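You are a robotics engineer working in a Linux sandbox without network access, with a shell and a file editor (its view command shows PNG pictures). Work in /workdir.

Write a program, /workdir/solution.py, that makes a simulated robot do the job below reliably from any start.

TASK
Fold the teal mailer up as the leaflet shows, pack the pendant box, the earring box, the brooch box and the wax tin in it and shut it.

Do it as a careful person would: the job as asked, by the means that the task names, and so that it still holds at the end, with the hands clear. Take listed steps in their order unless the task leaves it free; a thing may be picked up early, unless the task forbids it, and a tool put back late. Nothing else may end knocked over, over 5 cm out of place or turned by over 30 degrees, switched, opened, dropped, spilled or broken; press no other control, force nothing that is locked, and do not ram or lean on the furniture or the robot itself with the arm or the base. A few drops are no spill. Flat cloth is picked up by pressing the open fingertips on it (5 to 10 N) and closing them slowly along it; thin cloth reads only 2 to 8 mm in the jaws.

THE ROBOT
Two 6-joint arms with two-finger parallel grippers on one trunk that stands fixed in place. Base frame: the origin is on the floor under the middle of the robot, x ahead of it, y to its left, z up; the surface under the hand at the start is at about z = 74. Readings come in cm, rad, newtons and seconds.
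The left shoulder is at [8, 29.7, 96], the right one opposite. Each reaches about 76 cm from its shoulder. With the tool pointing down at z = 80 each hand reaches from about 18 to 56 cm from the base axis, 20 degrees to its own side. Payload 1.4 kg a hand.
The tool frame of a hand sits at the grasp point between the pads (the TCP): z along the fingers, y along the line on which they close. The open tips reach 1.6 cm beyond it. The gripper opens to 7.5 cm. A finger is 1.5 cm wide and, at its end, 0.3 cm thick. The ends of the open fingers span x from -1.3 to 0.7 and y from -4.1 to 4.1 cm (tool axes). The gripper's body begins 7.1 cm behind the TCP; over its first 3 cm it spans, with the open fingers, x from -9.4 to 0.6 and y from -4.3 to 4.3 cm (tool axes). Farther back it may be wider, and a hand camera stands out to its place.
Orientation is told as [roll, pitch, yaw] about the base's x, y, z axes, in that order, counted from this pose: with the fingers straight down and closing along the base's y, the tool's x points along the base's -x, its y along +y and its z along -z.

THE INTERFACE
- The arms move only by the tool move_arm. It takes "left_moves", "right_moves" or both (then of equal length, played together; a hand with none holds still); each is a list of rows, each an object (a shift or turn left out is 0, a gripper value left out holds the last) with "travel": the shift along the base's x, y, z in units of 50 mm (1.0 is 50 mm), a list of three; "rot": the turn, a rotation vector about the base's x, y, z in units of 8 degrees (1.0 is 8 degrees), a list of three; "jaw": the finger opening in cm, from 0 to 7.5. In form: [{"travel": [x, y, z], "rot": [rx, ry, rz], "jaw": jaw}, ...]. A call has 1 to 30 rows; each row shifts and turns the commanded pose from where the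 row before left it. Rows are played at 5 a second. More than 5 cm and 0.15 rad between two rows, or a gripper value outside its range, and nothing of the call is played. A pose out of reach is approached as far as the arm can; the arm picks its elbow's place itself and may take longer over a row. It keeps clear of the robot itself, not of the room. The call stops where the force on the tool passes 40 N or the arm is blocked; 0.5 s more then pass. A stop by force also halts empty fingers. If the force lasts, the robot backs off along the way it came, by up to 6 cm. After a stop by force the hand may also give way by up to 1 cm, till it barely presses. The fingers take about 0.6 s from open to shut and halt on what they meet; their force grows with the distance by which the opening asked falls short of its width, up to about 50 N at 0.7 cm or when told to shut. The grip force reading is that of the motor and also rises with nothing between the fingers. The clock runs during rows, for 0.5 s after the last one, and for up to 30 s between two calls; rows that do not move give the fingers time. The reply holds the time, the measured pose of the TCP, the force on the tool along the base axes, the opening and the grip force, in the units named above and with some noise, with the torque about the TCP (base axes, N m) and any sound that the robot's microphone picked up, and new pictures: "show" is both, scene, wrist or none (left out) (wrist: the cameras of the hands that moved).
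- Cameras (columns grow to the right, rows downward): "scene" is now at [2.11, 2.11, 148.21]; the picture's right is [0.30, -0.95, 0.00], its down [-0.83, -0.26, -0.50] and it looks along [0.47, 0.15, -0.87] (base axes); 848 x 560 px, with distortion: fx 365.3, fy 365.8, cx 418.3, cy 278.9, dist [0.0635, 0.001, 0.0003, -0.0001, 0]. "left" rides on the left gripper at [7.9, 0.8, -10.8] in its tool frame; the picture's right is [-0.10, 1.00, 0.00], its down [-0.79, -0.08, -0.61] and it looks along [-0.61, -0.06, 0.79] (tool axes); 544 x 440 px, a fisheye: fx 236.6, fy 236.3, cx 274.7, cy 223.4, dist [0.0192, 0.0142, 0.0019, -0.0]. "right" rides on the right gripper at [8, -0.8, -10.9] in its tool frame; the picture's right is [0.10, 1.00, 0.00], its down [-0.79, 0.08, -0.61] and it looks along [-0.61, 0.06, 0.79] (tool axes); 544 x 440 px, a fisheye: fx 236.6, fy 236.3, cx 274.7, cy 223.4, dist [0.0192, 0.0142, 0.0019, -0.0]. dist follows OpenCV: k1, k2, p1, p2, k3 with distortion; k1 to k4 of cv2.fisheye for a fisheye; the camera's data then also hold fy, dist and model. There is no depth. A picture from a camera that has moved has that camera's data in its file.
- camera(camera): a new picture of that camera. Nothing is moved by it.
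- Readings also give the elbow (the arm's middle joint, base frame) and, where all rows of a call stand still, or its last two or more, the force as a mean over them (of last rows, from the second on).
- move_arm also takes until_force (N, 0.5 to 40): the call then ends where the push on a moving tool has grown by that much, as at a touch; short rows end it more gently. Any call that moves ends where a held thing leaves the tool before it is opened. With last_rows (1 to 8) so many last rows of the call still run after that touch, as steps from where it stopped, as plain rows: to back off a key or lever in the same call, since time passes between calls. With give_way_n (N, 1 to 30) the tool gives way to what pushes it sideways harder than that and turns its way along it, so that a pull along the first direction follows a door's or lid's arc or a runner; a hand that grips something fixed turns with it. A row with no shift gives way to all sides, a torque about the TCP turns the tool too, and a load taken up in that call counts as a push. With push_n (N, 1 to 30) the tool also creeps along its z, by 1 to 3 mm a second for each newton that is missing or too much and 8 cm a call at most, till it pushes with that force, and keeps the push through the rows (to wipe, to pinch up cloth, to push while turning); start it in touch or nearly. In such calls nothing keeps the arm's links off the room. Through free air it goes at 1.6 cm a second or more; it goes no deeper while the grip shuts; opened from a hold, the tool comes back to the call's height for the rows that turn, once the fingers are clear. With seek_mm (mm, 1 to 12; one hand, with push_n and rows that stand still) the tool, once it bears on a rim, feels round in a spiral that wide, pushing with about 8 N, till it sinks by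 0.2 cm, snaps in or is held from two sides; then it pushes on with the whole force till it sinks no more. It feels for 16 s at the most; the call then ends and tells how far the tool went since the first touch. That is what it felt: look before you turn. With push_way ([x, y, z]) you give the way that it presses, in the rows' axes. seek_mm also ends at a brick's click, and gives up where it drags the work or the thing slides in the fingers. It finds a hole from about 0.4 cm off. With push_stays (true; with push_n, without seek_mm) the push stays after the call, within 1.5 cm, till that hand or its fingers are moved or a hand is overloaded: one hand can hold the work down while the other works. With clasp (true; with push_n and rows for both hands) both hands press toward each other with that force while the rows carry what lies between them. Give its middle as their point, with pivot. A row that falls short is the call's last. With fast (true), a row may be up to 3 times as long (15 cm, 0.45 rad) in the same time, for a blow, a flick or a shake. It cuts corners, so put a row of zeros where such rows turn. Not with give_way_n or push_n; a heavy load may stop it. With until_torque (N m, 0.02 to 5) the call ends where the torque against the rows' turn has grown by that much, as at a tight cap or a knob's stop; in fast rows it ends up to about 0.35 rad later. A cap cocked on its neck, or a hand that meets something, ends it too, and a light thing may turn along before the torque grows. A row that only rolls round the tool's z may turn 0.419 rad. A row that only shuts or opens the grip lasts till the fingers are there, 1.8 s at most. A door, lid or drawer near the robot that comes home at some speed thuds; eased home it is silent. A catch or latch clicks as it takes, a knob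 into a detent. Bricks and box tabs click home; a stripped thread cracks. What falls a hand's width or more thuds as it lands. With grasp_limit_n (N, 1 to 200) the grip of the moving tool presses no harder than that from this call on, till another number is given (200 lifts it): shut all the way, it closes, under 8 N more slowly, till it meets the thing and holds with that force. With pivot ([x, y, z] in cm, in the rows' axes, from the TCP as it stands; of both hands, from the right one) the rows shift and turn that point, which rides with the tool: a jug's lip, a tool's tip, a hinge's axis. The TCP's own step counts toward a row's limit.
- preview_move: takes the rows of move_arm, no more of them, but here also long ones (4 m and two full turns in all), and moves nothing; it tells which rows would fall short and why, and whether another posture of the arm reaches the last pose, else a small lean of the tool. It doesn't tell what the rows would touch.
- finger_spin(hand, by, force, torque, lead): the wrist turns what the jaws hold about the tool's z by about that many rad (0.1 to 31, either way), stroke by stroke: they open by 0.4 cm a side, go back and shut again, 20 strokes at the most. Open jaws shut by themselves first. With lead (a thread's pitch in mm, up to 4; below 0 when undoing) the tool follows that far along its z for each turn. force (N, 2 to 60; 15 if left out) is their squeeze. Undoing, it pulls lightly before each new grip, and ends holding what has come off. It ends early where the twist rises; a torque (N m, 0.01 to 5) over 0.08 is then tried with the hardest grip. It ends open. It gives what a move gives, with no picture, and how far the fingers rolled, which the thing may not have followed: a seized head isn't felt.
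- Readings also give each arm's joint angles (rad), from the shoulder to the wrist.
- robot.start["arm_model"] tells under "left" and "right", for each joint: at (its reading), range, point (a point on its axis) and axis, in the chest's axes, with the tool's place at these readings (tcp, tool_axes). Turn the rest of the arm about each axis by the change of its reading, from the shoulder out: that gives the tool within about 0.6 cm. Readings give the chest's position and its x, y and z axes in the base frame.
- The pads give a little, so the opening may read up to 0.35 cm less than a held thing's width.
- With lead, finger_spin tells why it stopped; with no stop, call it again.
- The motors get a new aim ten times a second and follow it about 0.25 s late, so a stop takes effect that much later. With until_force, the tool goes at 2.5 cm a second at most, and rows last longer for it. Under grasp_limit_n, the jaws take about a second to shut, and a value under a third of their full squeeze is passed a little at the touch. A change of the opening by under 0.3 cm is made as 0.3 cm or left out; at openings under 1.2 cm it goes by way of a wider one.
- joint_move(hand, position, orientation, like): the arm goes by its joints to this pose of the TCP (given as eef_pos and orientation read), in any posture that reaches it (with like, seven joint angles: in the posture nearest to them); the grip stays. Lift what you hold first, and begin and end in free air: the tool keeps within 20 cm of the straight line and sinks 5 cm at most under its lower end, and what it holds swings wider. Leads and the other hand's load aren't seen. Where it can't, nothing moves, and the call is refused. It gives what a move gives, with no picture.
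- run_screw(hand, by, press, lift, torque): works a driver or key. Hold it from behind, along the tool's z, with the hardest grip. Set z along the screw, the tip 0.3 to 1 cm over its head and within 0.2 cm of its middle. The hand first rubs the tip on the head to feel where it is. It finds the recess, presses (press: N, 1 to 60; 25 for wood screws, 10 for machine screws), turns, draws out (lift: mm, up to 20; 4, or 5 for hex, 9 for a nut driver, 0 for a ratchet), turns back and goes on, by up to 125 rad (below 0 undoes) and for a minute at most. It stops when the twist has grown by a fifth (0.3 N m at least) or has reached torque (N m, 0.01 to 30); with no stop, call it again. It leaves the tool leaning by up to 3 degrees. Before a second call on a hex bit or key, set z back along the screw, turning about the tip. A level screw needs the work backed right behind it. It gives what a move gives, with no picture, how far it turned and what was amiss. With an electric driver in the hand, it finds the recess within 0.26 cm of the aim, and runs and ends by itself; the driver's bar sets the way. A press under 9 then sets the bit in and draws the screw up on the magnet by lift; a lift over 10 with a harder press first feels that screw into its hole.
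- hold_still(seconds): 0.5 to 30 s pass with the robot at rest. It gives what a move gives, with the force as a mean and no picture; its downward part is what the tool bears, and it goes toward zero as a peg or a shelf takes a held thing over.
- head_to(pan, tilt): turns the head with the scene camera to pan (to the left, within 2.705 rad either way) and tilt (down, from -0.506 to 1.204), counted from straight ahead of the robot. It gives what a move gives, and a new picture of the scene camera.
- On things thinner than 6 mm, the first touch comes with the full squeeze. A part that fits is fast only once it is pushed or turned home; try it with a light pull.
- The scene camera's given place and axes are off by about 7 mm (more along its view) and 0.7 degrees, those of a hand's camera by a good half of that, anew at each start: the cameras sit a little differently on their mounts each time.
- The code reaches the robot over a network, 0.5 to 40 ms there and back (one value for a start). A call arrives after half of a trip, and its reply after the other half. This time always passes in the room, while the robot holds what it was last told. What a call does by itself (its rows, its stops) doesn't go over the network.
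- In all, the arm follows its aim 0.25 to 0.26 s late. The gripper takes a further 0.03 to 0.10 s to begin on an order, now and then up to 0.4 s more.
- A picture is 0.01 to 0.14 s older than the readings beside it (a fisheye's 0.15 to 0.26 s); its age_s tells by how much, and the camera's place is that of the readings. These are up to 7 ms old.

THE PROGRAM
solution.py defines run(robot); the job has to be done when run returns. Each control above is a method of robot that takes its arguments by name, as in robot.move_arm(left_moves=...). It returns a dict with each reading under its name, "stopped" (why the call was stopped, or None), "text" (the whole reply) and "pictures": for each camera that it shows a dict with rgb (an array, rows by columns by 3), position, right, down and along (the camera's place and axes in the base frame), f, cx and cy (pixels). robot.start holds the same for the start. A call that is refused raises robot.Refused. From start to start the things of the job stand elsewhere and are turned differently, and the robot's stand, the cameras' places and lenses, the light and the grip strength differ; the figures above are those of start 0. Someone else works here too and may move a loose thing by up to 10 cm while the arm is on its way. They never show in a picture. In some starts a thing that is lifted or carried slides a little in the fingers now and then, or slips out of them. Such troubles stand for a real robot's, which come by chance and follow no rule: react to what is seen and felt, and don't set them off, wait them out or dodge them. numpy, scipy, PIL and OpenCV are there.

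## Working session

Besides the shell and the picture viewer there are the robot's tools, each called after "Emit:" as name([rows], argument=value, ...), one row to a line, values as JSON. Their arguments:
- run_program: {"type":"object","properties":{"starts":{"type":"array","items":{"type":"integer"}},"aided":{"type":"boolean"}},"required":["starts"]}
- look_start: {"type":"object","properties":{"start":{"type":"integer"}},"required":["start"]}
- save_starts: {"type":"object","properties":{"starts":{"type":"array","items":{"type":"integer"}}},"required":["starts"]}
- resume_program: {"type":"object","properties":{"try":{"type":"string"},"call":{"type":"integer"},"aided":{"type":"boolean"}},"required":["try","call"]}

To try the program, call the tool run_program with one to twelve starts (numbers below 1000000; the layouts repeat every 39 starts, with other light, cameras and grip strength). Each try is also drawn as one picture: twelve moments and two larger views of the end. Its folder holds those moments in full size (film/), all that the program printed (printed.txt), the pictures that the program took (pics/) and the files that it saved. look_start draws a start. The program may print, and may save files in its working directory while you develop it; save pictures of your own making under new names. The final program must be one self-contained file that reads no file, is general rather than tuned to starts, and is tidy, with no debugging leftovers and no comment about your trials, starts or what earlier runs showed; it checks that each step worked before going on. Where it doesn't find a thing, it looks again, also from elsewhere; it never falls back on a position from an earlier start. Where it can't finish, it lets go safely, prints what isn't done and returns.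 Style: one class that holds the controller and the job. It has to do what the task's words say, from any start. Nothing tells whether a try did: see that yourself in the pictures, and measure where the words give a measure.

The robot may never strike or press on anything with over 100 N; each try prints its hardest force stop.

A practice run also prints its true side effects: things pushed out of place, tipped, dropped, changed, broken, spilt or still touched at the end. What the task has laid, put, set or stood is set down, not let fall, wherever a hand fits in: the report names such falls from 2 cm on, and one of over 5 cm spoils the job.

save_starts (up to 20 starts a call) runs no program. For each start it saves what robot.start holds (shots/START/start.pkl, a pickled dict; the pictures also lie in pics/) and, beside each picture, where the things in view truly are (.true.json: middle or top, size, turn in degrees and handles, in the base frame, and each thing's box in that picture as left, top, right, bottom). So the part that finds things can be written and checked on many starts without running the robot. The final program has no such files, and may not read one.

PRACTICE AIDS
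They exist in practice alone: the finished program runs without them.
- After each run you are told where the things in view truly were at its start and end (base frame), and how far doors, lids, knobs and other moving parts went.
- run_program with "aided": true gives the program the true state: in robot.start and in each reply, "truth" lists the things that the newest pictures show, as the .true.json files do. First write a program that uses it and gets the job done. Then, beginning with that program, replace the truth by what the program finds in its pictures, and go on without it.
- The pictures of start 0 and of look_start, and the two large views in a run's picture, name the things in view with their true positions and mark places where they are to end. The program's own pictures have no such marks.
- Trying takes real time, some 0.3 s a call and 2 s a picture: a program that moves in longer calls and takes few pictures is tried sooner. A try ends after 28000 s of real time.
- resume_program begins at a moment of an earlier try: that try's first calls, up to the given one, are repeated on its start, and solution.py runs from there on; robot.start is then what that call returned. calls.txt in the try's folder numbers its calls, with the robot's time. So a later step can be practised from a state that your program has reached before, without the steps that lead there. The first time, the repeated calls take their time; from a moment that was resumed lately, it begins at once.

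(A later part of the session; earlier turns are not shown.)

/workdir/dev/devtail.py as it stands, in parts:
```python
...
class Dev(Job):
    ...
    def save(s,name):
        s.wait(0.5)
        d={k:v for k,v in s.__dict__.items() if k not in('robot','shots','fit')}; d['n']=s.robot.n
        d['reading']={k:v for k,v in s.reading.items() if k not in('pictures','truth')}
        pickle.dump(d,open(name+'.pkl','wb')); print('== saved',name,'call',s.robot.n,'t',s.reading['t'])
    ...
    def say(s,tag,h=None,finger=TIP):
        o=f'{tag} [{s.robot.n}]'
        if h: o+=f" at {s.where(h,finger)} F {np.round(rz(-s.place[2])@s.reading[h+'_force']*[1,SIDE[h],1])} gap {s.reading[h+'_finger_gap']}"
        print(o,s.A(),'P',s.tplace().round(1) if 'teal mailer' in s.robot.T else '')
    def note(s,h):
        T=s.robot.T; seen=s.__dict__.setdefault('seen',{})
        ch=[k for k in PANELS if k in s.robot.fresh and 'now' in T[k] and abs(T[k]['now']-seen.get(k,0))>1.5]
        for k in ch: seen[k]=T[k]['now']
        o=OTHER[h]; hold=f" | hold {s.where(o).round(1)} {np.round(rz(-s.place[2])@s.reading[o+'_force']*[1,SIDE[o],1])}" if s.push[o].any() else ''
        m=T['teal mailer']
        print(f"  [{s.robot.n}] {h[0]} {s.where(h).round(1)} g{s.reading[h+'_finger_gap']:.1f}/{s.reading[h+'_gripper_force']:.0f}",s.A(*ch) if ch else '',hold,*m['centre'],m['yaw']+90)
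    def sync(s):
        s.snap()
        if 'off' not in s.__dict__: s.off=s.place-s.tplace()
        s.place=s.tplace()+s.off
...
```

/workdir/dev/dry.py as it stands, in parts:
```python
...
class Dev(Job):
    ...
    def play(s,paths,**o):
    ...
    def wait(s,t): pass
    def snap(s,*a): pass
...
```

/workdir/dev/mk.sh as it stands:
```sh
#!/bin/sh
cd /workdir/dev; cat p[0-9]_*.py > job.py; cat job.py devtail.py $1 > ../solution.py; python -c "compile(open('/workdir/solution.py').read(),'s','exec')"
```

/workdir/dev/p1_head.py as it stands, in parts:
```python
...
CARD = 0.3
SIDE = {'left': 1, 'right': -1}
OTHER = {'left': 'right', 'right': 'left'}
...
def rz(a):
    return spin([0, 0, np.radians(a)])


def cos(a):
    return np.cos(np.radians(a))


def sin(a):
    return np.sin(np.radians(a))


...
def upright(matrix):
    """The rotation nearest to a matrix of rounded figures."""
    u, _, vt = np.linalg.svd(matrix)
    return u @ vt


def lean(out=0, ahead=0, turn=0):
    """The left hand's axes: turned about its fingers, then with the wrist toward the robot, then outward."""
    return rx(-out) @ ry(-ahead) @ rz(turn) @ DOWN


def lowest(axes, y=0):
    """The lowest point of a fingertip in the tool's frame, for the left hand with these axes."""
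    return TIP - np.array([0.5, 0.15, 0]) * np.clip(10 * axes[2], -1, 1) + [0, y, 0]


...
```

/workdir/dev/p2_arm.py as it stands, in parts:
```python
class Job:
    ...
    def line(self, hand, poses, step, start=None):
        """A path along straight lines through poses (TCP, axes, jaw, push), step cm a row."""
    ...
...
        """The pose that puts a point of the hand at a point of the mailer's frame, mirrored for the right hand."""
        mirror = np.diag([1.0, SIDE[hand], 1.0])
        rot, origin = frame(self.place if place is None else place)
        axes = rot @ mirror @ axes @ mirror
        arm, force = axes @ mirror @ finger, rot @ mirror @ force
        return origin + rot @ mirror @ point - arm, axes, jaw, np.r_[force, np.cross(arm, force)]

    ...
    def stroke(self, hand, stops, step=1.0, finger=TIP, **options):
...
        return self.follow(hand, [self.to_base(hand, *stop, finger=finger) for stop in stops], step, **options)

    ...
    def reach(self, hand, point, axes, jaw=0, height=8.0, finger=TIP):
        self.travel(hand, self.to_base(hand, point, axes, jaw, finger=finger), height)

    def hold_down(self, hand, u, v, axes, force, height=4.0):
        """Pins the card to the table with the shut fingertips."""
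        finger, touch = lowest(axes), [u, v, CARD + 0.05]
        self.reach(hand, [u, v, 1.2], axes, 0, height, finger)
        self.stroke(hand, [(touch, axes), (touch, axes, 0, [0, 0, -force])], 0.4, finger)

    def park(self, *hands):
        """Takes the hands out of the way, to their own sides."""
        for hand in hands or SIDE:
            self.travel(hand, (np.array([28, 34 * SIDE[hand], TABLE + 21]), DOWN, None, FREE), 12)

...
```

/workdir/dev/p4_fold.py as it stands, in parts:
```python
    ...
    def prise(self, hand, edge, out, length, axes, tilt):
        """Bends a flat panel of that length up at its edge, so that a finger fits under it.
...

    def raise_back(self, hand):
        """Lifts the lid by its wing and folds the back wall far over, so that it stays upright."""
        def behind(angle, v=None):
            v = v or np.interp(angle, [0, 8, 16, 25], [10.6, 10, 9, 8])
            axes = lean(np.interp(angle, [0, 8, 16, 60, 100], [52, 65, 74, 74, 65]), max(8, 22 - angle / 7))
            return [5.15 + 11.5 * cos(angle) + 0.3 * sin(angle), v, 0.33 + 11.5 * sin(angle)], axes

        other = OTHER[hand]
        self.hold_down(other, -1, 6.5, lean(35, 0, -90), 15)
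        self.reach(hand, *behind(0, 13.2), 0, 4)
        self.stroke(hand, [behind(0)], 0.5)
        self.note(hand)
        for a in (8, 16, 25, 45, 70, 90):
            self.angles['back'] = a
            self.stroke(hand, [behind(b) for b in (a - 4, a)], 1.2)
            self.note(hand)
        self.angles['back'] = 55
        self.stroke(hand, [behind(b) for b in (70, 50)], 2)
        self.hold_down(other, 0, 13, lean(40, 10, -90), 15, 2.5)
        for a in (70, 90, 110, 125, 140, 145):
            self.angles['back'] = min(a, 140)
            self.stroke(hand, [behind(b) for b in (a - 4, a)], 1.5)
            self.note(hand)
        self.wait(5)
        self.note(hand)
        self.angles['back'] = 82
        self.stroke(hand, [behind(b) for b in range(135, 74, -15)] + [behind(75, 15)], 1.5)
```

Emit:
resume_program(try="029_start33", call=81, aided=true)

```text
start 33: the program crashed; ended at 166 s after 40 calls; force stops 0; side effects: none; picture: runs/030_start33/film.png
truly, at the start (base frame, cm): teal mailer middle [42.1, 2.7, 74.1], turned -84.0 degrees; pendant box middle [45.8, 27.1, 74.9], turned -30.0 degrees; teal mailer inside top [42.5, 2.7, 74.3], turned -84.0 degrees; earring box middle [59.0, -16.9, 74.9], turned -66.0 degrees; brooch box middle [55.1, -24.2, 74.9], turned 57.0 degrees; wax tin middle [47.3, 19.7, 74.8], turned -55.0 degrees; teal mailer right front ear middle [35.5, -8.7, 74.1], turned to -0.0 degrees (shut 90.0, open 0.0); teal mailer right outer wall middle [43.2, -8.8, 74.1], turned to -0.0 degrees (shut 90.0, open 0.0); teal mailer front wall middle [34.4, 1.9, 74.1], turned to 0.0 degrees (shut 90.0, open 0.0); teal mailer right wall top middle [43.5, -11.7, 74.1], turned to -0.0 degrees (shut 90.0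, open 0.0); teal mailer right inner wall middle [43.8, -14.6, 74.1], turned to -0.0 degrees (shut 90.0, open 0.0); teal mailer right back ear middle [50.8, -7.2, 74.1], turned to 0.0 degrees (shut 90.0, open 0.0); teal mailer left front ear middle [33.5, 12.6, 74.1], turned to -0.0 degrees (shut 90.0, open 0.0); teal mailer back wall middle [49.9, 3.4, 74.1], turned to -0.0 degrees (shut 90.0, open 0.0); teal mailer left outer wall middle [41.0, 14.1, 74.1], turned to -0.0 degrees (shut 90.0, open 0.0); teal mailer right lid wing middle [58.5, -5.4, 74.1], turned to 0.0 degrees (shut 90.0, open 0.0)
truly, at the end (base frame, cm): teal mailer middle [42.4, 2.8, 74.2], turned -81.0 degrees; pendant box middle [45.8, 27.1, 74.9], turned -30.0 degrees; teal mailer inside top [42.8, 2.9, 74.3], turned -81.0 degrees; earring box middle [58.9, -16.6, 74.9], turned -66.0 degrees; brooch box middle [55.1, -24.2, 74.9], turned 57.0 degrees; wax tin middle [47.3, 19.7, 74.8], turned -55.0 degrees; teal mailer left inner wall middle [39.9, 19.9, 74.8], turned to 13.4 degrees (shut 90.0, open 0.0); teal mailer left wall top middle [40.3, 17.2, 74.2], turned to 1.0 degrees (shut 90.0, open 0.0); teal mailer left front ear middle [33.4, 12.3, 74.8], turned to 0.0 degrees (shut 90.0, open 0.0); teal mailer left outer wall middle [40.7, 14.2, 74.2], turned to -0.0 degrees (shut 90.0, open 0.0); teal mailer right inner wall middle [45.0, -14.3, 74.8], turned to 11.7 degrees (shut 90.0, open 0.0); teal mailer right front ear middle [36.5, -8.9, 74.8], turned to 0.0 degrees (shut 90.0, open 0.0); teal mailer left back ear middle [48.2, 14.5, 75.1], turned to 0.0 degrees (shut 90.0, open 0.0); teal mailer right wall top middle [44.6, -11.5, 74.2], turned to 1.8 degrees (shut 90.0, open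 0.0); teal mailer right outer wall middle [44.1, -8.5, 74.2], turned to 0.1 degrees (shut 90.0, open 0.0); teal mailer left lid wing middle [55.6, 14.5, 78.2], turned to 0.2 degrees (shut 90.0, open 0.0)
truly, parts that move: teal mailer right front ear turns from 90 (shut) to 0 (open) degrees: -0 at the start, -0 to -0 on the way, 0 at the end; teal mailer right outer wall turns from 90 (shut) to 0 (open) degrees: -0 at the start, -0.3 to 0.1 on the way, 0.1 at the end; teal mailer front wall turns from 90 (shut) to 0 (open) degrees: 0 at the start, 0 to 37.2 on the way, 14.4 at the end; teal mailer right wall top turns from 90 (shut) to 0 (open) degrees: -0 at the start, -0 to 12.3 on the way, 1.8 at the end; teal mailer right inner wall turns from 90 (shut) to 0 (open) degrees: -0 at the start, -0 to 33.3 on the way, 11.7 at the end; teal mailer right back ear turns from 90 (shut) to 0 (open) degrees: 0 at the start, 0 to 0.3 on the way, 0.3 at the end; teal mailer left front ear turns from 90 (shut) to 0 (open) degrees: -0 at the start, -0 to -0 on the way, 0 at the end; teal mailer back wall turns from 90 (shut) to 0 (open) degrees: -0 at the start, -0.1 to 56.1 on the way, 22.8 at the end
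  [87] r [16.8 10.8  0.3] g0.0/32 Ltop=1.0 Rwing=19.5  | hold [-1.4  6.4  0.2] [-0.  3. 21.] 42.1 2.7 74.1 6.0
  [89] r [16.7 10.2  2.1] g0.0/32 back=3.0 Rwing=33.1  | hold [-1.4  6.4  0.2] [ 0.  2. 19.] 42.1 2.7 74.1 7.0
  [91] r [16.6  9.4  3.3] g0.0/32 back=8.3 lid=4.2  | hold [-1.4  6.4  0.2] [-0.  2. 20.] 42.3 2.8 74.1 8.0
  [93] r [16.3  8.6  4.5] g0.0/31 back=13.0 lid=7.3 Rwing=39.3  | hold [-1.4  6.5  0.2] [-0.  2. 21.] 42.4 2.9 74.2 8.0
  [95] r [14.3  8.5  7.7] g0.0/31 back=30.2 lid=9.1 Rwing=44.8  | hold [-1.4  6.5  0.2] [-1.  2. 20.] 42.4 2.9 74.2 9.0
  [97] r [10.1  8.5 10.5] g0.0/32 back=56.1 Rwing=51.1  | hold [-1.4  6.5  0.2] [-1.  2. 20.] 42.4 2.9 74.2 9.0
  [99] r [ 5.7  8.  11.7] g0.0/32 back=22.8 Rwing=35.3  | hold [-1.4  6.5  0.2] [-0.  1. 20.] 42.4 2.9 74.1 9.0
  [104] r [ 9.4  7.9 11.1] g0.0/32 lid=-0.3  | hold [-0.4 13.1  0.2] [-1.  3. 20.] 42.4 2.9 74.1 9.0
  [106] r [ 5.5  8.  11.8] g0.0/31   | hold [-0.4 13.1  0.2] [-0.  3. 20.] 42.4 2.9 74.1 9.0
  [108] r [ 1.5  8.2 11.2] g0.0/32   | hold [-0.4 13.1  0.2] [-2.  3. 20.] 42.4 2.9 74.1 9.0
  [110] r [-1.2  8.   9.9] g0.0/31   | hold [-0.4 13.1  0.2] [-1.  2. 19.] 42.4 2.9 74.1 9.0
  [112] r [-3.5  8.   7.9] g0.0/32   | hold [-0.4 13.1  0.2] [-1.  3. 20.] 42.4 2.9 74.1 9.0
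  [114] r [-4.2  8.1  7.1] g0.0/32   | hold [-0.4 13.1  0.2] [-1.  3. 21.] 42.4 2.9 74.1 9.0
  [116] r [-4.2  8.1  7.1] g0.0/32   | hold [-0.4 13.   0.2] [-1.  3. 20.] 42.4 2.9 74.1 9.0
back [120] Ltop=1.0 Rtop=1.8 Linner=13.4 Rinner=11.7 P [42.4  2.8  8.5]
Traceback (most recent call last):
  File "solution.py", line 682, in run
    j.raise_back(R); j.park(); j.sync(); j.say('back'); j.save('back')
                                                        ~~~~~~^^^^^^^^
  File "solution.py", line 646, in save
    pickle.dump(d,open(name+'.pkl','wb')); print('== saved',name,'call',s.robot.n,'t',s.reading['t'])
    ~~~~~~~~~~~^^^^^^^^^^^^^^^^^^^^^^^^^^
AttributeError: Can't get local object 'run.<locals>.note'
```

```bash
cd /workdir/dev
python - <<'E'
s=open('p4_fold.py').read()
i=s.index("    def raise_back")
s=s[:i]+'''    def slide(self, goal, force=8):
        """Drags the flat mailer to another place under a fingertip of each hand."""
        start, paths = self.place, {}
        axes, spot = lean(10, 15), np.array([0, 11.5, CARD])
        for hand in SIDE:
            self.reach(hand, spot + [0, 0, 1], axes, 0, 5, lowest(axes))
        count = int(np.abs(goal - start).max()) + 1
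        for hand in SIDE:
            down = [self.to_base(hand, spot, axes, 0, [0, 0, -f], lowest(axes)) for f in (0, force)]
            for k in np.arange(1, count + 1) / count:
                down.append(self.to_base(hand, spot, axes, 0, [0, 0, -force], lowest(axes), start + (goal - start) * k))
            paths[hand] = self.line(hand, down, 1.2)
        self.play(paths)
        self.note('left')
        self.place = goal
        self.play({hand: self.line(hand, [self.to_base(hand, spot + [0, 0, z], axes, finger=lowest(axes)) for z in (0.3, 3)], 1) for hand in SIDE})

    def raise_back(self, hand):
        """Lifts the lid by its wing and folds the back wall far over, so that it stays upright."""
        def behind(angle, v=None):
            v = v or np.interp(angle, [0, 10, 25], [8.7, 8.4, 6.5])
            flat = lean(np.interp(angle, [0, 15, 60, 120], [65, 78, 78, 68]), np.interp(angle, [0, 60, 140], [22, 16, 5]))
            axes = flat @ rz(np.interp(angle, [0, 20, 140], [0, 12, 100]))
            return [5.15 + 11.5 * cos(angle) + 0.15 * sin(angle), v, 0.25 + 11.5 * sin(angle)], axes

        other, finger = OTHER[hand], np.array([0.6, 3.75, 1.6])
        self.hold_down(other, 1, 6.5, lean(35, 0, -90), 18)
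        self.reach(hand, *behind(0, 13.2), 7.5, 4, finger)
        self.stroke(hand, [behind(0)], 0.7, finger)
        self.note(hand)
        for a in (10, 25, 45, 70, 90):
            self.angles['back'] = a
            self.stroke(hand, [behind(b) for b in (a - 4, a)], 1.2, finger)
            self.note(hand)
        self.angles['back'] = 55
        self.stroke(hand, [behind(b) for b in (70, 50)], 2, finger)
        self.hold_down(other, 1, 11, lean(45, 0, -90), 18, 2.5)
        for a in (70, 90, 110, 125, 140, 145):
            self.angles['back'] = min(a, 140)
            self.stroke(hand, [behind(b) for b in (a - 4, a)], 1.5, finger)
            self.note(hand)
        self.wait(5)
        self.note(hand)
        self.angles['back'] = 82
        self.stroke(hand, [behind(b) for b in range(135, 74, -15)] + [behind(75, 15)], 1.5, finger)
'''
open('p4_fold.py','w').write(s)
s=open('devtail.py').read()
s=s.replace("    def note(s,h):\n","    def note(s,h):\n        if s.__dict__.get('looky'): s.snap()\n")
open('devtail.py','w').write(s)
E
cat > e7.py <<'E'
def run(robot):
    j=Dev(robot,'021_start33/cal'); L,R='left','right'; j.sync()
    j.slide(np.array([38.,0,0])); j.park(); j.sync(); j.say('slid')
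    j.prise(R,(-10.5,4),(-1,0),5.35,lean(15,0,-90),29)
    j.sync(); j.prise(R,(-2.5,19.97),(0,1),5.0,lean(0,20,0),32); j.park(R); j.sync()
    j.prise(L,(-2.5,19.97),(0,1),5.0,lean(0,20,0),32); j.sync()
    j.prise(L,(16.3,12.13),(0,1),4.5,lean(0,35,0),24); j.sync(); j.say('wing'); j.save('prised'); j.looky=True
    j.raise_back(L); j.park(); j.sync(); j.say('back'); j.save('back')
E
cat > d.sh <<'E'
#!/bin/sh
# build + dry run, hiding intended finger contacts
./mk.sh $1; python dry.py "$@" 2>&1 | sed -E "s#[lr] fing/($SKIP) [-0-9.@/]*;##g" | grep -v ':[0-9]* *$' | tail -${N:-25}
E
chmod +x d.sh; SKIP="left wing|lid" ./d.sh e7.py
```

```text
  !raise_back:625 l fing/tuck 0.2@0/4;  
dry ok
```

```bash
cd /workdir/dev; ls; wc -l p*.py devtail.py e7.py; cat p1_head.py
```

```text
cam.py
d.sh
devtail.py
dry.py
e1.py
e2.py
e3.py
e4.py
e5.py
e6.py
e7.py
e8.py
geo.py
job.py
kin.py
lib0.py
mk.sh
p1_head.py
p2_arm.py
p3_cal.py
p4_fold.py
sheet.py
vis0.py
vis1.py
  173 p1_head.py
  203 p2_arm.py
  175 p3_cal.py
   79 p4_fold.py
   65 devtail.py
    8 e7.py
  703 total
"""Folds the teal mailer up, packs the four things in it and shuts it.

Lengths are in cm and angles in degrees, joint angles in rad. The mailer's frame has its origin
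on the table under the middle of the floor panel, u toward the lid and v to the left. Strokes
are written for the left hand and mirrored for the right one.
"""
import cv2
import numpy as np
from scipy.optimize import least_squares
from scipy.spatial.transform import Rotation

TABLE = 74.0
CARD = 0.3
SIDE = {'left': 1, 'right': -1}
OTHER = {'left': 'right', 'right': 'left'}
JOINTS = [0, 1, 3, 4, 5, 6]
DOWN = np.diag([-1.0, 1.0, -1.0])       # the tool's axes with the fingers straight down
TIP = np.array([0.2, 0.0, 1.6])         # between the fingertips, in the tool's frame
FREE = np.zeros(6)                      # a push: force, and torque about the TCP
STIFFNESS = np.array([15000, 25000, 14000, 1400, 1400, 670])     # of the joints, in N cm per rad

# The mailer's left half: name -> (parent, hinge runs along, hinge's place, outline when flat).
CUT = {
    'floor': (None, None, 0, [(-5.15, 8.83), (5.15, 8.83)]),
    'front': ('floor', 'v', -5.15, [(-9.4, 0), (-9.55, 0.55), (-9.95, 0.95), (-10.5, 1.1), (-10.5, 8.5), (-5.15, 8.5)]),
    'back': ('floor', 'v', 5.15, [(5.15, 8.5), (10.47, 8.5)]),
    'lid': ('back', 'v', 10.47, [(10.47, 7.72), (20.43, 7.72)]),
    'tuck': ('lid', 'v', 20.43, [(20.43, 7.27), (23.2, 7.27), (24.1, 7.0), (24.8, 6.3), (25.1, 5.3)]),
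    'front ear': ('front', 'u', 8.5, [(-10.37, 8.5), (-10.13, 10.85), (-8.7, 13.2), (-5.8, 13.2), (-5.5, 12.9), (-5.5, 8.5)]),
    'back ear': ('back', 'u', 8.5, [(5.5, 8.5), (5.5, 12.9), (5.8, 13.2), (8.7, 13.2), (10.13, 10.85), (10.37, 8.5)]),
    'outer': ('floor', 'u', 8.83, [(-5.28, 8.83), (-5.28, 14.14), (5.28, 14.14), (5.28, 8.83)]),
    'top': ('outer', 'u', 14.14, [(-4.97, 14.14), (-4.93, 14.81), (4.93, 14.81), (4.97, 14.14)]),
    'inner': ('top', 'u', 14.81, [(-4.93, 14.81), (-4.63, 19.97), (4.63, 19.97), (4.93, 14.81)]),
    'wing': ('lid', 'u', 7.72, [(10.7, 7.72), (10.75, 8.4), (11.5, 9.4), (12.3, 10.3), (13.1, 11.05), (14.1, 11.7),
                                (15.2, 12.13), (18.3, 12.13), (19.85, 7.72)]),
}


class Trouble(Exception):
    """A step did not work and cannot be mended."""


def spin(vector):
    """The rotation matrix of a rotation vector in rad."""
    angle = np.linalg.norm(vector)
    if angle < 1e-12:
        return np.eye(3)
    x, y, z = np.asarray(vector) / angle
    k = np.array([[0, -z, y], [z, 0, -x], [-y, x, 0]])
    return np.eye(3) + np.sin(angle) * k + (1 - np.cos(angle)) * k @ k


def rx(a):
    return spin([np.radians(a), 0, 0])


def ry(a):
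    return spin([0, np.radians(a), 0])


def rz(a):
    return spin([0, 0, np.radians(a)])


def cos(a):
    return np.cos(np.radians(a))


def sin(a):
    return np.sin(np.radians(a))


def turn_between(start, end):
    return Rotation.from_matrix(end @ start.T).as_rotvec()


def upright(matrix):
    """The rotation nearest to a matrix of rounded figures."""
    u, _, vt = np.linalg.svd(matrix)
    return u @ vt


def lean(out=0, ahead=0, turn=0):
    """The left hand's axes: turned about its fingers, then with the wrist toward the robot, then outward."""
    return rx(-out) @ ry(-ahead) @ rz(turn) @ DOWN


def lowest(axes, y=0):
    """The lowest point of a fingertip in the tool's frame, for the left hand with these axes."""
    return TIP - np.array([0.5, 0.15, 0]) * np.clip(10 * axes[2], -1, 1) + [0, y, 0]


def make_panels():
    """All panels: name -> (parent, point on the hinge, axis that folds it up, anticlockwise outline)."""
    panels = {}
    for name, (parent, along, place, half) in CUT.items():
        half = np.array(half, float)
        if along == 'u':
            shapes = {f'{hand} {name}': (parent if parent in panels else f'{hand} {parent}', [0, s * place, CARD / 2],
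                                         [s, 0, 0], half * [1, s]) for hand, s in SIDE.items()}
        else:
            whole = np.vstack([half, (half[half[:, 1] > 0] * [1, -1])[::-1]])
            shapes = {name: (parent, [place, 0, CARD / 2], [0, -np.sign(place), 0], whole)}
        for key, (parent, point, axis, outline) in shapes.items():
            if cv2.contourArea(outline.astype(np.float32), oriented=True) < 0:
                outline = outline[::-1]
            panels[key] = (parent, np.array(point, float), np.array(axis, float), outline)
    return panels


PANELS = make_panels()


def make_edges():
    """Points along the card's cut edges and creases: panel, place when flat, outward normal, whether cut."""
    names, points, normals = [], [], []
    for name, (_, _, _, outline) in PANELS.items():
        for a, b in zip(outline, np.roll(outline, -1, 0)):
            length = np.linalg.norm(b - a)
            count = int(length / 0.5)
            for k in range(count):
                names.append(name)
                points.append(a + (b - a) * (k + 0.5) / count)
                normals.append([(b - a)[1] / length, -(b - a)[0] / length])
    cut = [all(cv2.pointPolygonTest(p[3].astype(np.float32), tuple(point + 0.5 * np.array(normal)), False) < 0
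               for p in PANELS.values()) for point, normal in zip(points, normals)]
    flat = np.zeros((len(names), 1))
    return np.array(names), np.hstack([points, flat]), np.hstack([normals, flat]), np.array(cut)


EDGE_PANEL, EDGE_POINT, EDGE_NORMAL, EDGE_CUT = make_edges()


def fold(angles):
    """Every panel's rotation and shift from its flat place, for the given crease angles."""
    poses = {None: (np.eye(3), np.zeros(3))}
    for name, (parent, point, axis, _) in PANELS.items():
        rot, shift = poses[parent]
        turn = spin(axis * np.radians(angles.get(name, 0)))
        poses[name] = (rot @ turn, shift + rot @ (point - turn @ point))
    return poses


def frame(place):
    """Rotation and origin of a frame on the table, given as x, y and turn."""
    return rz(place[2]), np.array([place[0], place[1], TABLE])


def project(picture, points, eye=None):
    """Pixels of points in the base frame, seen from eye (place and axes) or from the picture's own."""
    place, axes = eye or picture['eye']
    local = (np.asarray(points, float) - place) @ axes
    x, y, z = local[..., 0], local[..., 1], local[..., 2]
    k = picture['dist']
    if picture['model'] == 'fisheye':
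        r = np.hypot(x, y)
        t = np.arctan2(r, z)
        scale = t * (1 + t**2 * (k[0] + t**2 * (k[1] + t**2 * (k[2] + t**2 * k[3])))) / np.maximum(r, 1e-9)
        a, b = x * scale, y * scale
    else:
        x, y = x / z, y / z
        r2 = x * x + y * y
        scale = 1 + r2 * (k[0] + r2 * (k[1] + r2 * k[4]))
        a = x * scale + 2 * k[2] * x * y + k[3] * (r2 + 2 * x * x)
        b = y * scale + k[2] * (r2 + 2 * y * y) + 2 * k[3] * x * y
    return np.stack([picture['cx'] + picture['f'] * a, picture['cy'] + picture['fy'] * b], -1)


def sample(image, pixels):
    pixels = pixels.astype(np.float32)
    return cv2.remap(image, pixels[..., 0], pixels[..., 1], cv2.INTER_LINEAR)
```

```bash
cd /workdir/dev; cat p2_arm.py
```

```text
class Job:
    def __init__(self, robot):
        self.robot = robot
        self.reading = robot.start
        self.arm = {hand: self.arm_model(hand) for hand in SIDE}
        self.flaws = {hand: np.zeros(15) for hand in SIDE}      # joint zeros, shoulder shift, camera mount
        self.scene_flaws = np.zeros(6)
        self.aim, self.joints, self.push = {}, {}, {}
        for hand in SIDE:
            self.take_aim(hand)
        self.place = None                                       # the mailer's x, y and turn
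        self.angles = dict.fromkeys(list(PANELS)[1:], 0.0)

    # ---- the arms ----

    def arm_model(self, hand):
        start = self.robot.start
        model = start['arm_model'][hand]
        chest, axes = np.array(start['chest position']), np.array(start['chest axes']).T
        axis = np.array(model['axis'])[JOINTS] @ axes.T
        return {'at': np.array(model['at'])[JOINTS], 'range': np.array(model['range'])[JOINTS],
                'point': np.array(model['point'])[JOINTS] @ axes.T + chest,
                'axis': axis / np.linalg.norm(axis, axis=1)[:, None],
                'tcp': axes @ model['tcp'] + chest, 'tool': upright(axes @ np.array(model['tool_axes']).T)}

    def forward(self, hand, q):
        """The TCP, the tool's axes and each joint's point and axis at these joint angles."""
        arm = self.arm[hand]
        rot, shift, points, axes = np.eye(3), np.zeros(3), [], []
        for point, axis, angle in zip(arm['point'], arm['axis'], q - arm['at']):
            points.append(rot @ point + shift)
            axes.append(rot @ axis)
            turn = spin(axis * angle)
            rot, shift = rot @ turn, shift + rot @ (point - turn @ point)
        return rot @ arm['tcp'] + shift, rot @ arm['tool'], np.array(points), np.array(axes)

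    def inverse(self, hand, tcp, rot, seed=None):
        """The joint readings that truly give this pose, and how far they stay from the joints' ends."""
        arm, flaws = self.arm[hand], self.flaws[hand]
        zeros, tcp = np.radians(flaws[:6]), tcp - flaws[6:9]
        if seed is None:
            away = tcp - arm['point'][0]
            q = np.array([np.arctan2(away[1], away[0]) * arm['axis'][0][2], 0.9, 1.5, 0.6, 1.57, 0])
            x = self.forward(hand, q)[1].T @ rot[:, 0]
            q[5] = np.arctan2(x[1], x[0]) * np.sign(arm['axis'][5] @ arm['tool'][:, 2])
        else:
            q = seed + zeros
        for _ in range(40):
            at, axes_at, points, axes = self.forward(hand, q)
            miss = np.r_[tcp - at, 20 * turn_between(axes_at, rot)]
            if np.linalg.norm(miss) < 0.005:
                break
            jacobian = np.vstack([np.cross(axes, at - points).T, 20 * axes.T])
            step = np.linalg.solve(jacobian.T @ jacobian + 0.3 * np.eye(6), jacobian.T @ miss)
            q = q + step * min(1, 0.5 / np.abs(step).max())
        q = q - zeros
        spare = min((q - arm['range'][:, 0]).min(), (arm['range'][:, 1] - q).min())
        return q, spare if np.linalg.norm(miss) < 0.05 else -1.0

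    def read_joints(self, hand):
        return np.array(self.reading[f'{hand}_joint angles'])[JOINTS]

    def read_pose(self, hand):
        rot = Rotation.from_euler('xyz', self.reading[f'{hand}_orientation']).as_matrix() @ DOWN
        return np.array(self.reading[f'{hand}_eef_pos'], float), rot

    def true_pose(self, hand, q, flaws=None):
        flaws = self.flaws[hand] if flaws is None else flaws
        tcp, rot, _, _ = self.forward(hand, q + np.radians(flaws[:6]))
        return tcp + flaws[6:9], rot

    def take_aim(self, hand):
        """After a stop, the arm is aimed at where it stands."""
        self.aim[hand], self.joints[hand], self.push[hand] = self.read_pose(hand), self.read_joints(hand), FREE

    def hand_pose(self, hand):
        """The TCP and the tool's axes as they truly are now."""
        q = self.read_joints(hand)
        tcp, rot = self.true_pose(hand, q)
        return tcp + self.read_pose(hand)[0] - self.forward(hand, q)[0], rot

    def play(self, paths, **options):
        """Plays lists of (joint angles, jaw, push), one for each hand that moves. Tells whether all went through.

        The joints are springs, so a push is made by aiming them beyond their angles by its torque.
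        """
        length = max(len(path) for path in paths.values())
        for first in range(0, length, 30):
            moves = {}
            for hand, path in paths.items():
                rows = moves[f'{hand}_moves'] = []
                for k in range(first, min(first + 30, length)):
                    q, jaw, push = path[min(k, len(path) - 1)]
                    tcp, rot, points, axes = self.forward(hand, q)
                    torques = np.cross(axes, tcp - points) @ push[:3] + axes @ push[3:]
                    tcp, rot = self.forward(hand, q + torques / STIFFNESS)[:2]
                    rows.append({'travel': ((tcp - self.aim[hand][0]) / 5).tolist(),
                                 'rot': (np.degrees(turn_between(self.aim[hand][1], rot)) / 8).tolist()})
                    if jaw is not None:
                        rows[-1]['jaw'] = float(jaw)
                    self.aim[hand], self.joints[hand], self.push[hand] = (tcp, rot), q, push
            self.reading = self.robot.move_arm(**moves, **options)
            if self.reading['stopped'] or 'out of reach' in self.reading['text']:
                for hand in paths:
                    self.take_aim(hand)
                return False
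        return True

    def line(self, hand, poses, step, start=None):
        """A path along straight lines through poses (TCP, axes, jaw, push), step cm a row."""
        q, _, push = start or (self.joints[hand], None, self.push[hand])
        tcp, rot = self.true_pose(hand, q)
        path = []
        for goal, axes, jaw, force in poses:
            turn = turn_between(rot, axes)
            begin, end = tcp + rot @ TIP, goal + axes @ TIP
            count = int(max(1, np.ceil(np.linalg.norm(end - begin) / step - 0.01),
                            np.ceil(np.linalg.norm(turn) / 0.12 + np.linalg.norm((force - push)[:3]) / 6)))
            for k in np.arange(1, count + 1) / count:
                now = spin(turn * k) @ rot
                q, spare = self.inverse(hand, begin + (end - begin) * k - now @ TIP, now, q)
                if spare < 0:
                    raise Trouble(f'the {hand} hand cannot reach {np.round(end)}')
                path.append((q, jaw, push + (force - push) * k))
            tcp, rot, push = goal, axes, force
        return path

    def swing(self, hand, start, goal, height, jaw):
        """A path by the joints from one set of angles to another, with the fingertips kept that far over the table."""
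        fine = [self.forward(hand, start + (goal - start) * k)[:2] for k in np.linspace(0, 1, 11)]
        count = 1 + int(10 * max(max(np.linalg.norm(b[0] - a[0]) / 3.5, np.linalg.norm(turn_between(a[1], b[1])) / 0.135)
                                 for a, b in zip(fine, fine[1:])))
        path = []
        for k in np.arange(1, count + 1) / count:
            q = start + (goal - start) * k
            tcp, rot = self.true_pose(hand, q)
            sag = TABLE + height - (tcp + rot @ TIP)[2]
            if sag > 0.3:
                raised, spare = self.inverse(hand, tcp + [0, 0, sag], rot, q)
                q = raised if spare > 0 else q
            path.append((q, jaw, FREE))
        return path

    def to_base(self, hand, point, axes, jaw=None, force=(0, 0, 0), finger=TIP, place=None):
        """The pose that puts a point of the hand at a point of the mailer's frame, mirrored for the right hand."""
        mirror = np.diag([1.0, SIDE[hand], 1.0])
        rot, origin = frame(self.place if place is None else place)
        axes = rot @ mirror @ axes @ mirror
        arm, force = axes @ mirror @ finger, rot @ mirror @ force
        return origin + rot @ mirror @ point - arm, axes, jaw, np.r_[force, np.cross(arm, force)]

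    def where(self, hand, finger=TIP):
        """Where a point of the hand is in the mailer's frame, mirrored for the right hand."""
        mirror = np.diag([1.0, SIDE[hand], 1.0])
        rot, origin = frame(self.place)
        tcp, axes = self.hand_pose(hand)
        return mirror @ rot.T @ (tcp + axes @ mirror @ finger - origin)

    def follow(self, hand, poses, step=1.0, **options):
        return self.play({hand: self.line(hand, poses, step)}, **options)

    def stroke(self, hand, stops, step=1.0, finger=TIP, **options):
        """Moves through stops (point, axes, and if need be jaw and force) of the mailer's frame."""
        return self.follow(hand, [self.to_base(hand, *stop, finger=finger) for stop in stops], step, **options)

    def above(self, hand, tcp, rot, height):
        """The pose over this one with the fingertips that high, drawn toward the shoulder as far as its reach asks."""
        up = max(0, TABLE + height - (tcp + rot @ TIP)[2])
        home = (self.arm[hand]['point'][0] - tcp) * [1, 1, 0]
        for back in (0, 1, 2, 3.5, 5, 7, 10):
            over = tcp + [0, 0, up] + back * home / np.linalg.norm(home)
            q, spare = self.inverse(hand, over, rot)
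            if spare > 0.02:
                return (over, rot, None, FREE), q
        raise Trouble(f'the {hand} hand cannot reach over {np.round(tcp)}')

    def travel(self, hand, pose, height=8.0):
        """Eases off, goes up to a free height, over to a pose and down to it."""
        here = self.true_pose(hand, self.joints[hand])
        eased = [(*here, None, FREE)] if self.push[hand].any() else []
        path = self.line(hand, eased + [self.above(hand, *here, height)[0]], 2.5)
        path += self.swing(hand, path[-1][0], self.above(hand, *pose[:2], height)[1], height, pose[2])
        path += self.line(hand, [pose], 2.0, path[-1])
        if not self.play({hand: path}):
            raise Trouble(f'the {hand} hand was stopped on its way: {self.reading["stopped"]}')

    def reach(self, hand, point, axes, jaw=0, height=8.0, finger=TIP):
        self.travel(hand, self.to_base(hand, point, axes, jaw, finger=finger), height)

    def hold_down(self, hand, u, v, axes, force, height=4.0):
        """Pins the card to the table with the shut fingertips."""
        finger, touch = lowest(axes), [u, v, CARD + 0.05]
        self.reach(hand, [u, v, 1.2], axes, 0, height, finger)
        self.stroke(hand, [(touch, axes), (touch, axes, 0, [0, 0, -force])], 0.4, finger)

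    def park(self, *hands):
        """Takes the hands out of the way, to their own sides."""
        for hand in hands or SIDE:
            self.travel(hand, (np.array([28, 34 * SIDE[hand], TABLE + 21]), DOWN, None, FREE), 12)

    def wait(self, seconds):
        self.reading = self.robot.hold_still(seconds=seconds)
```

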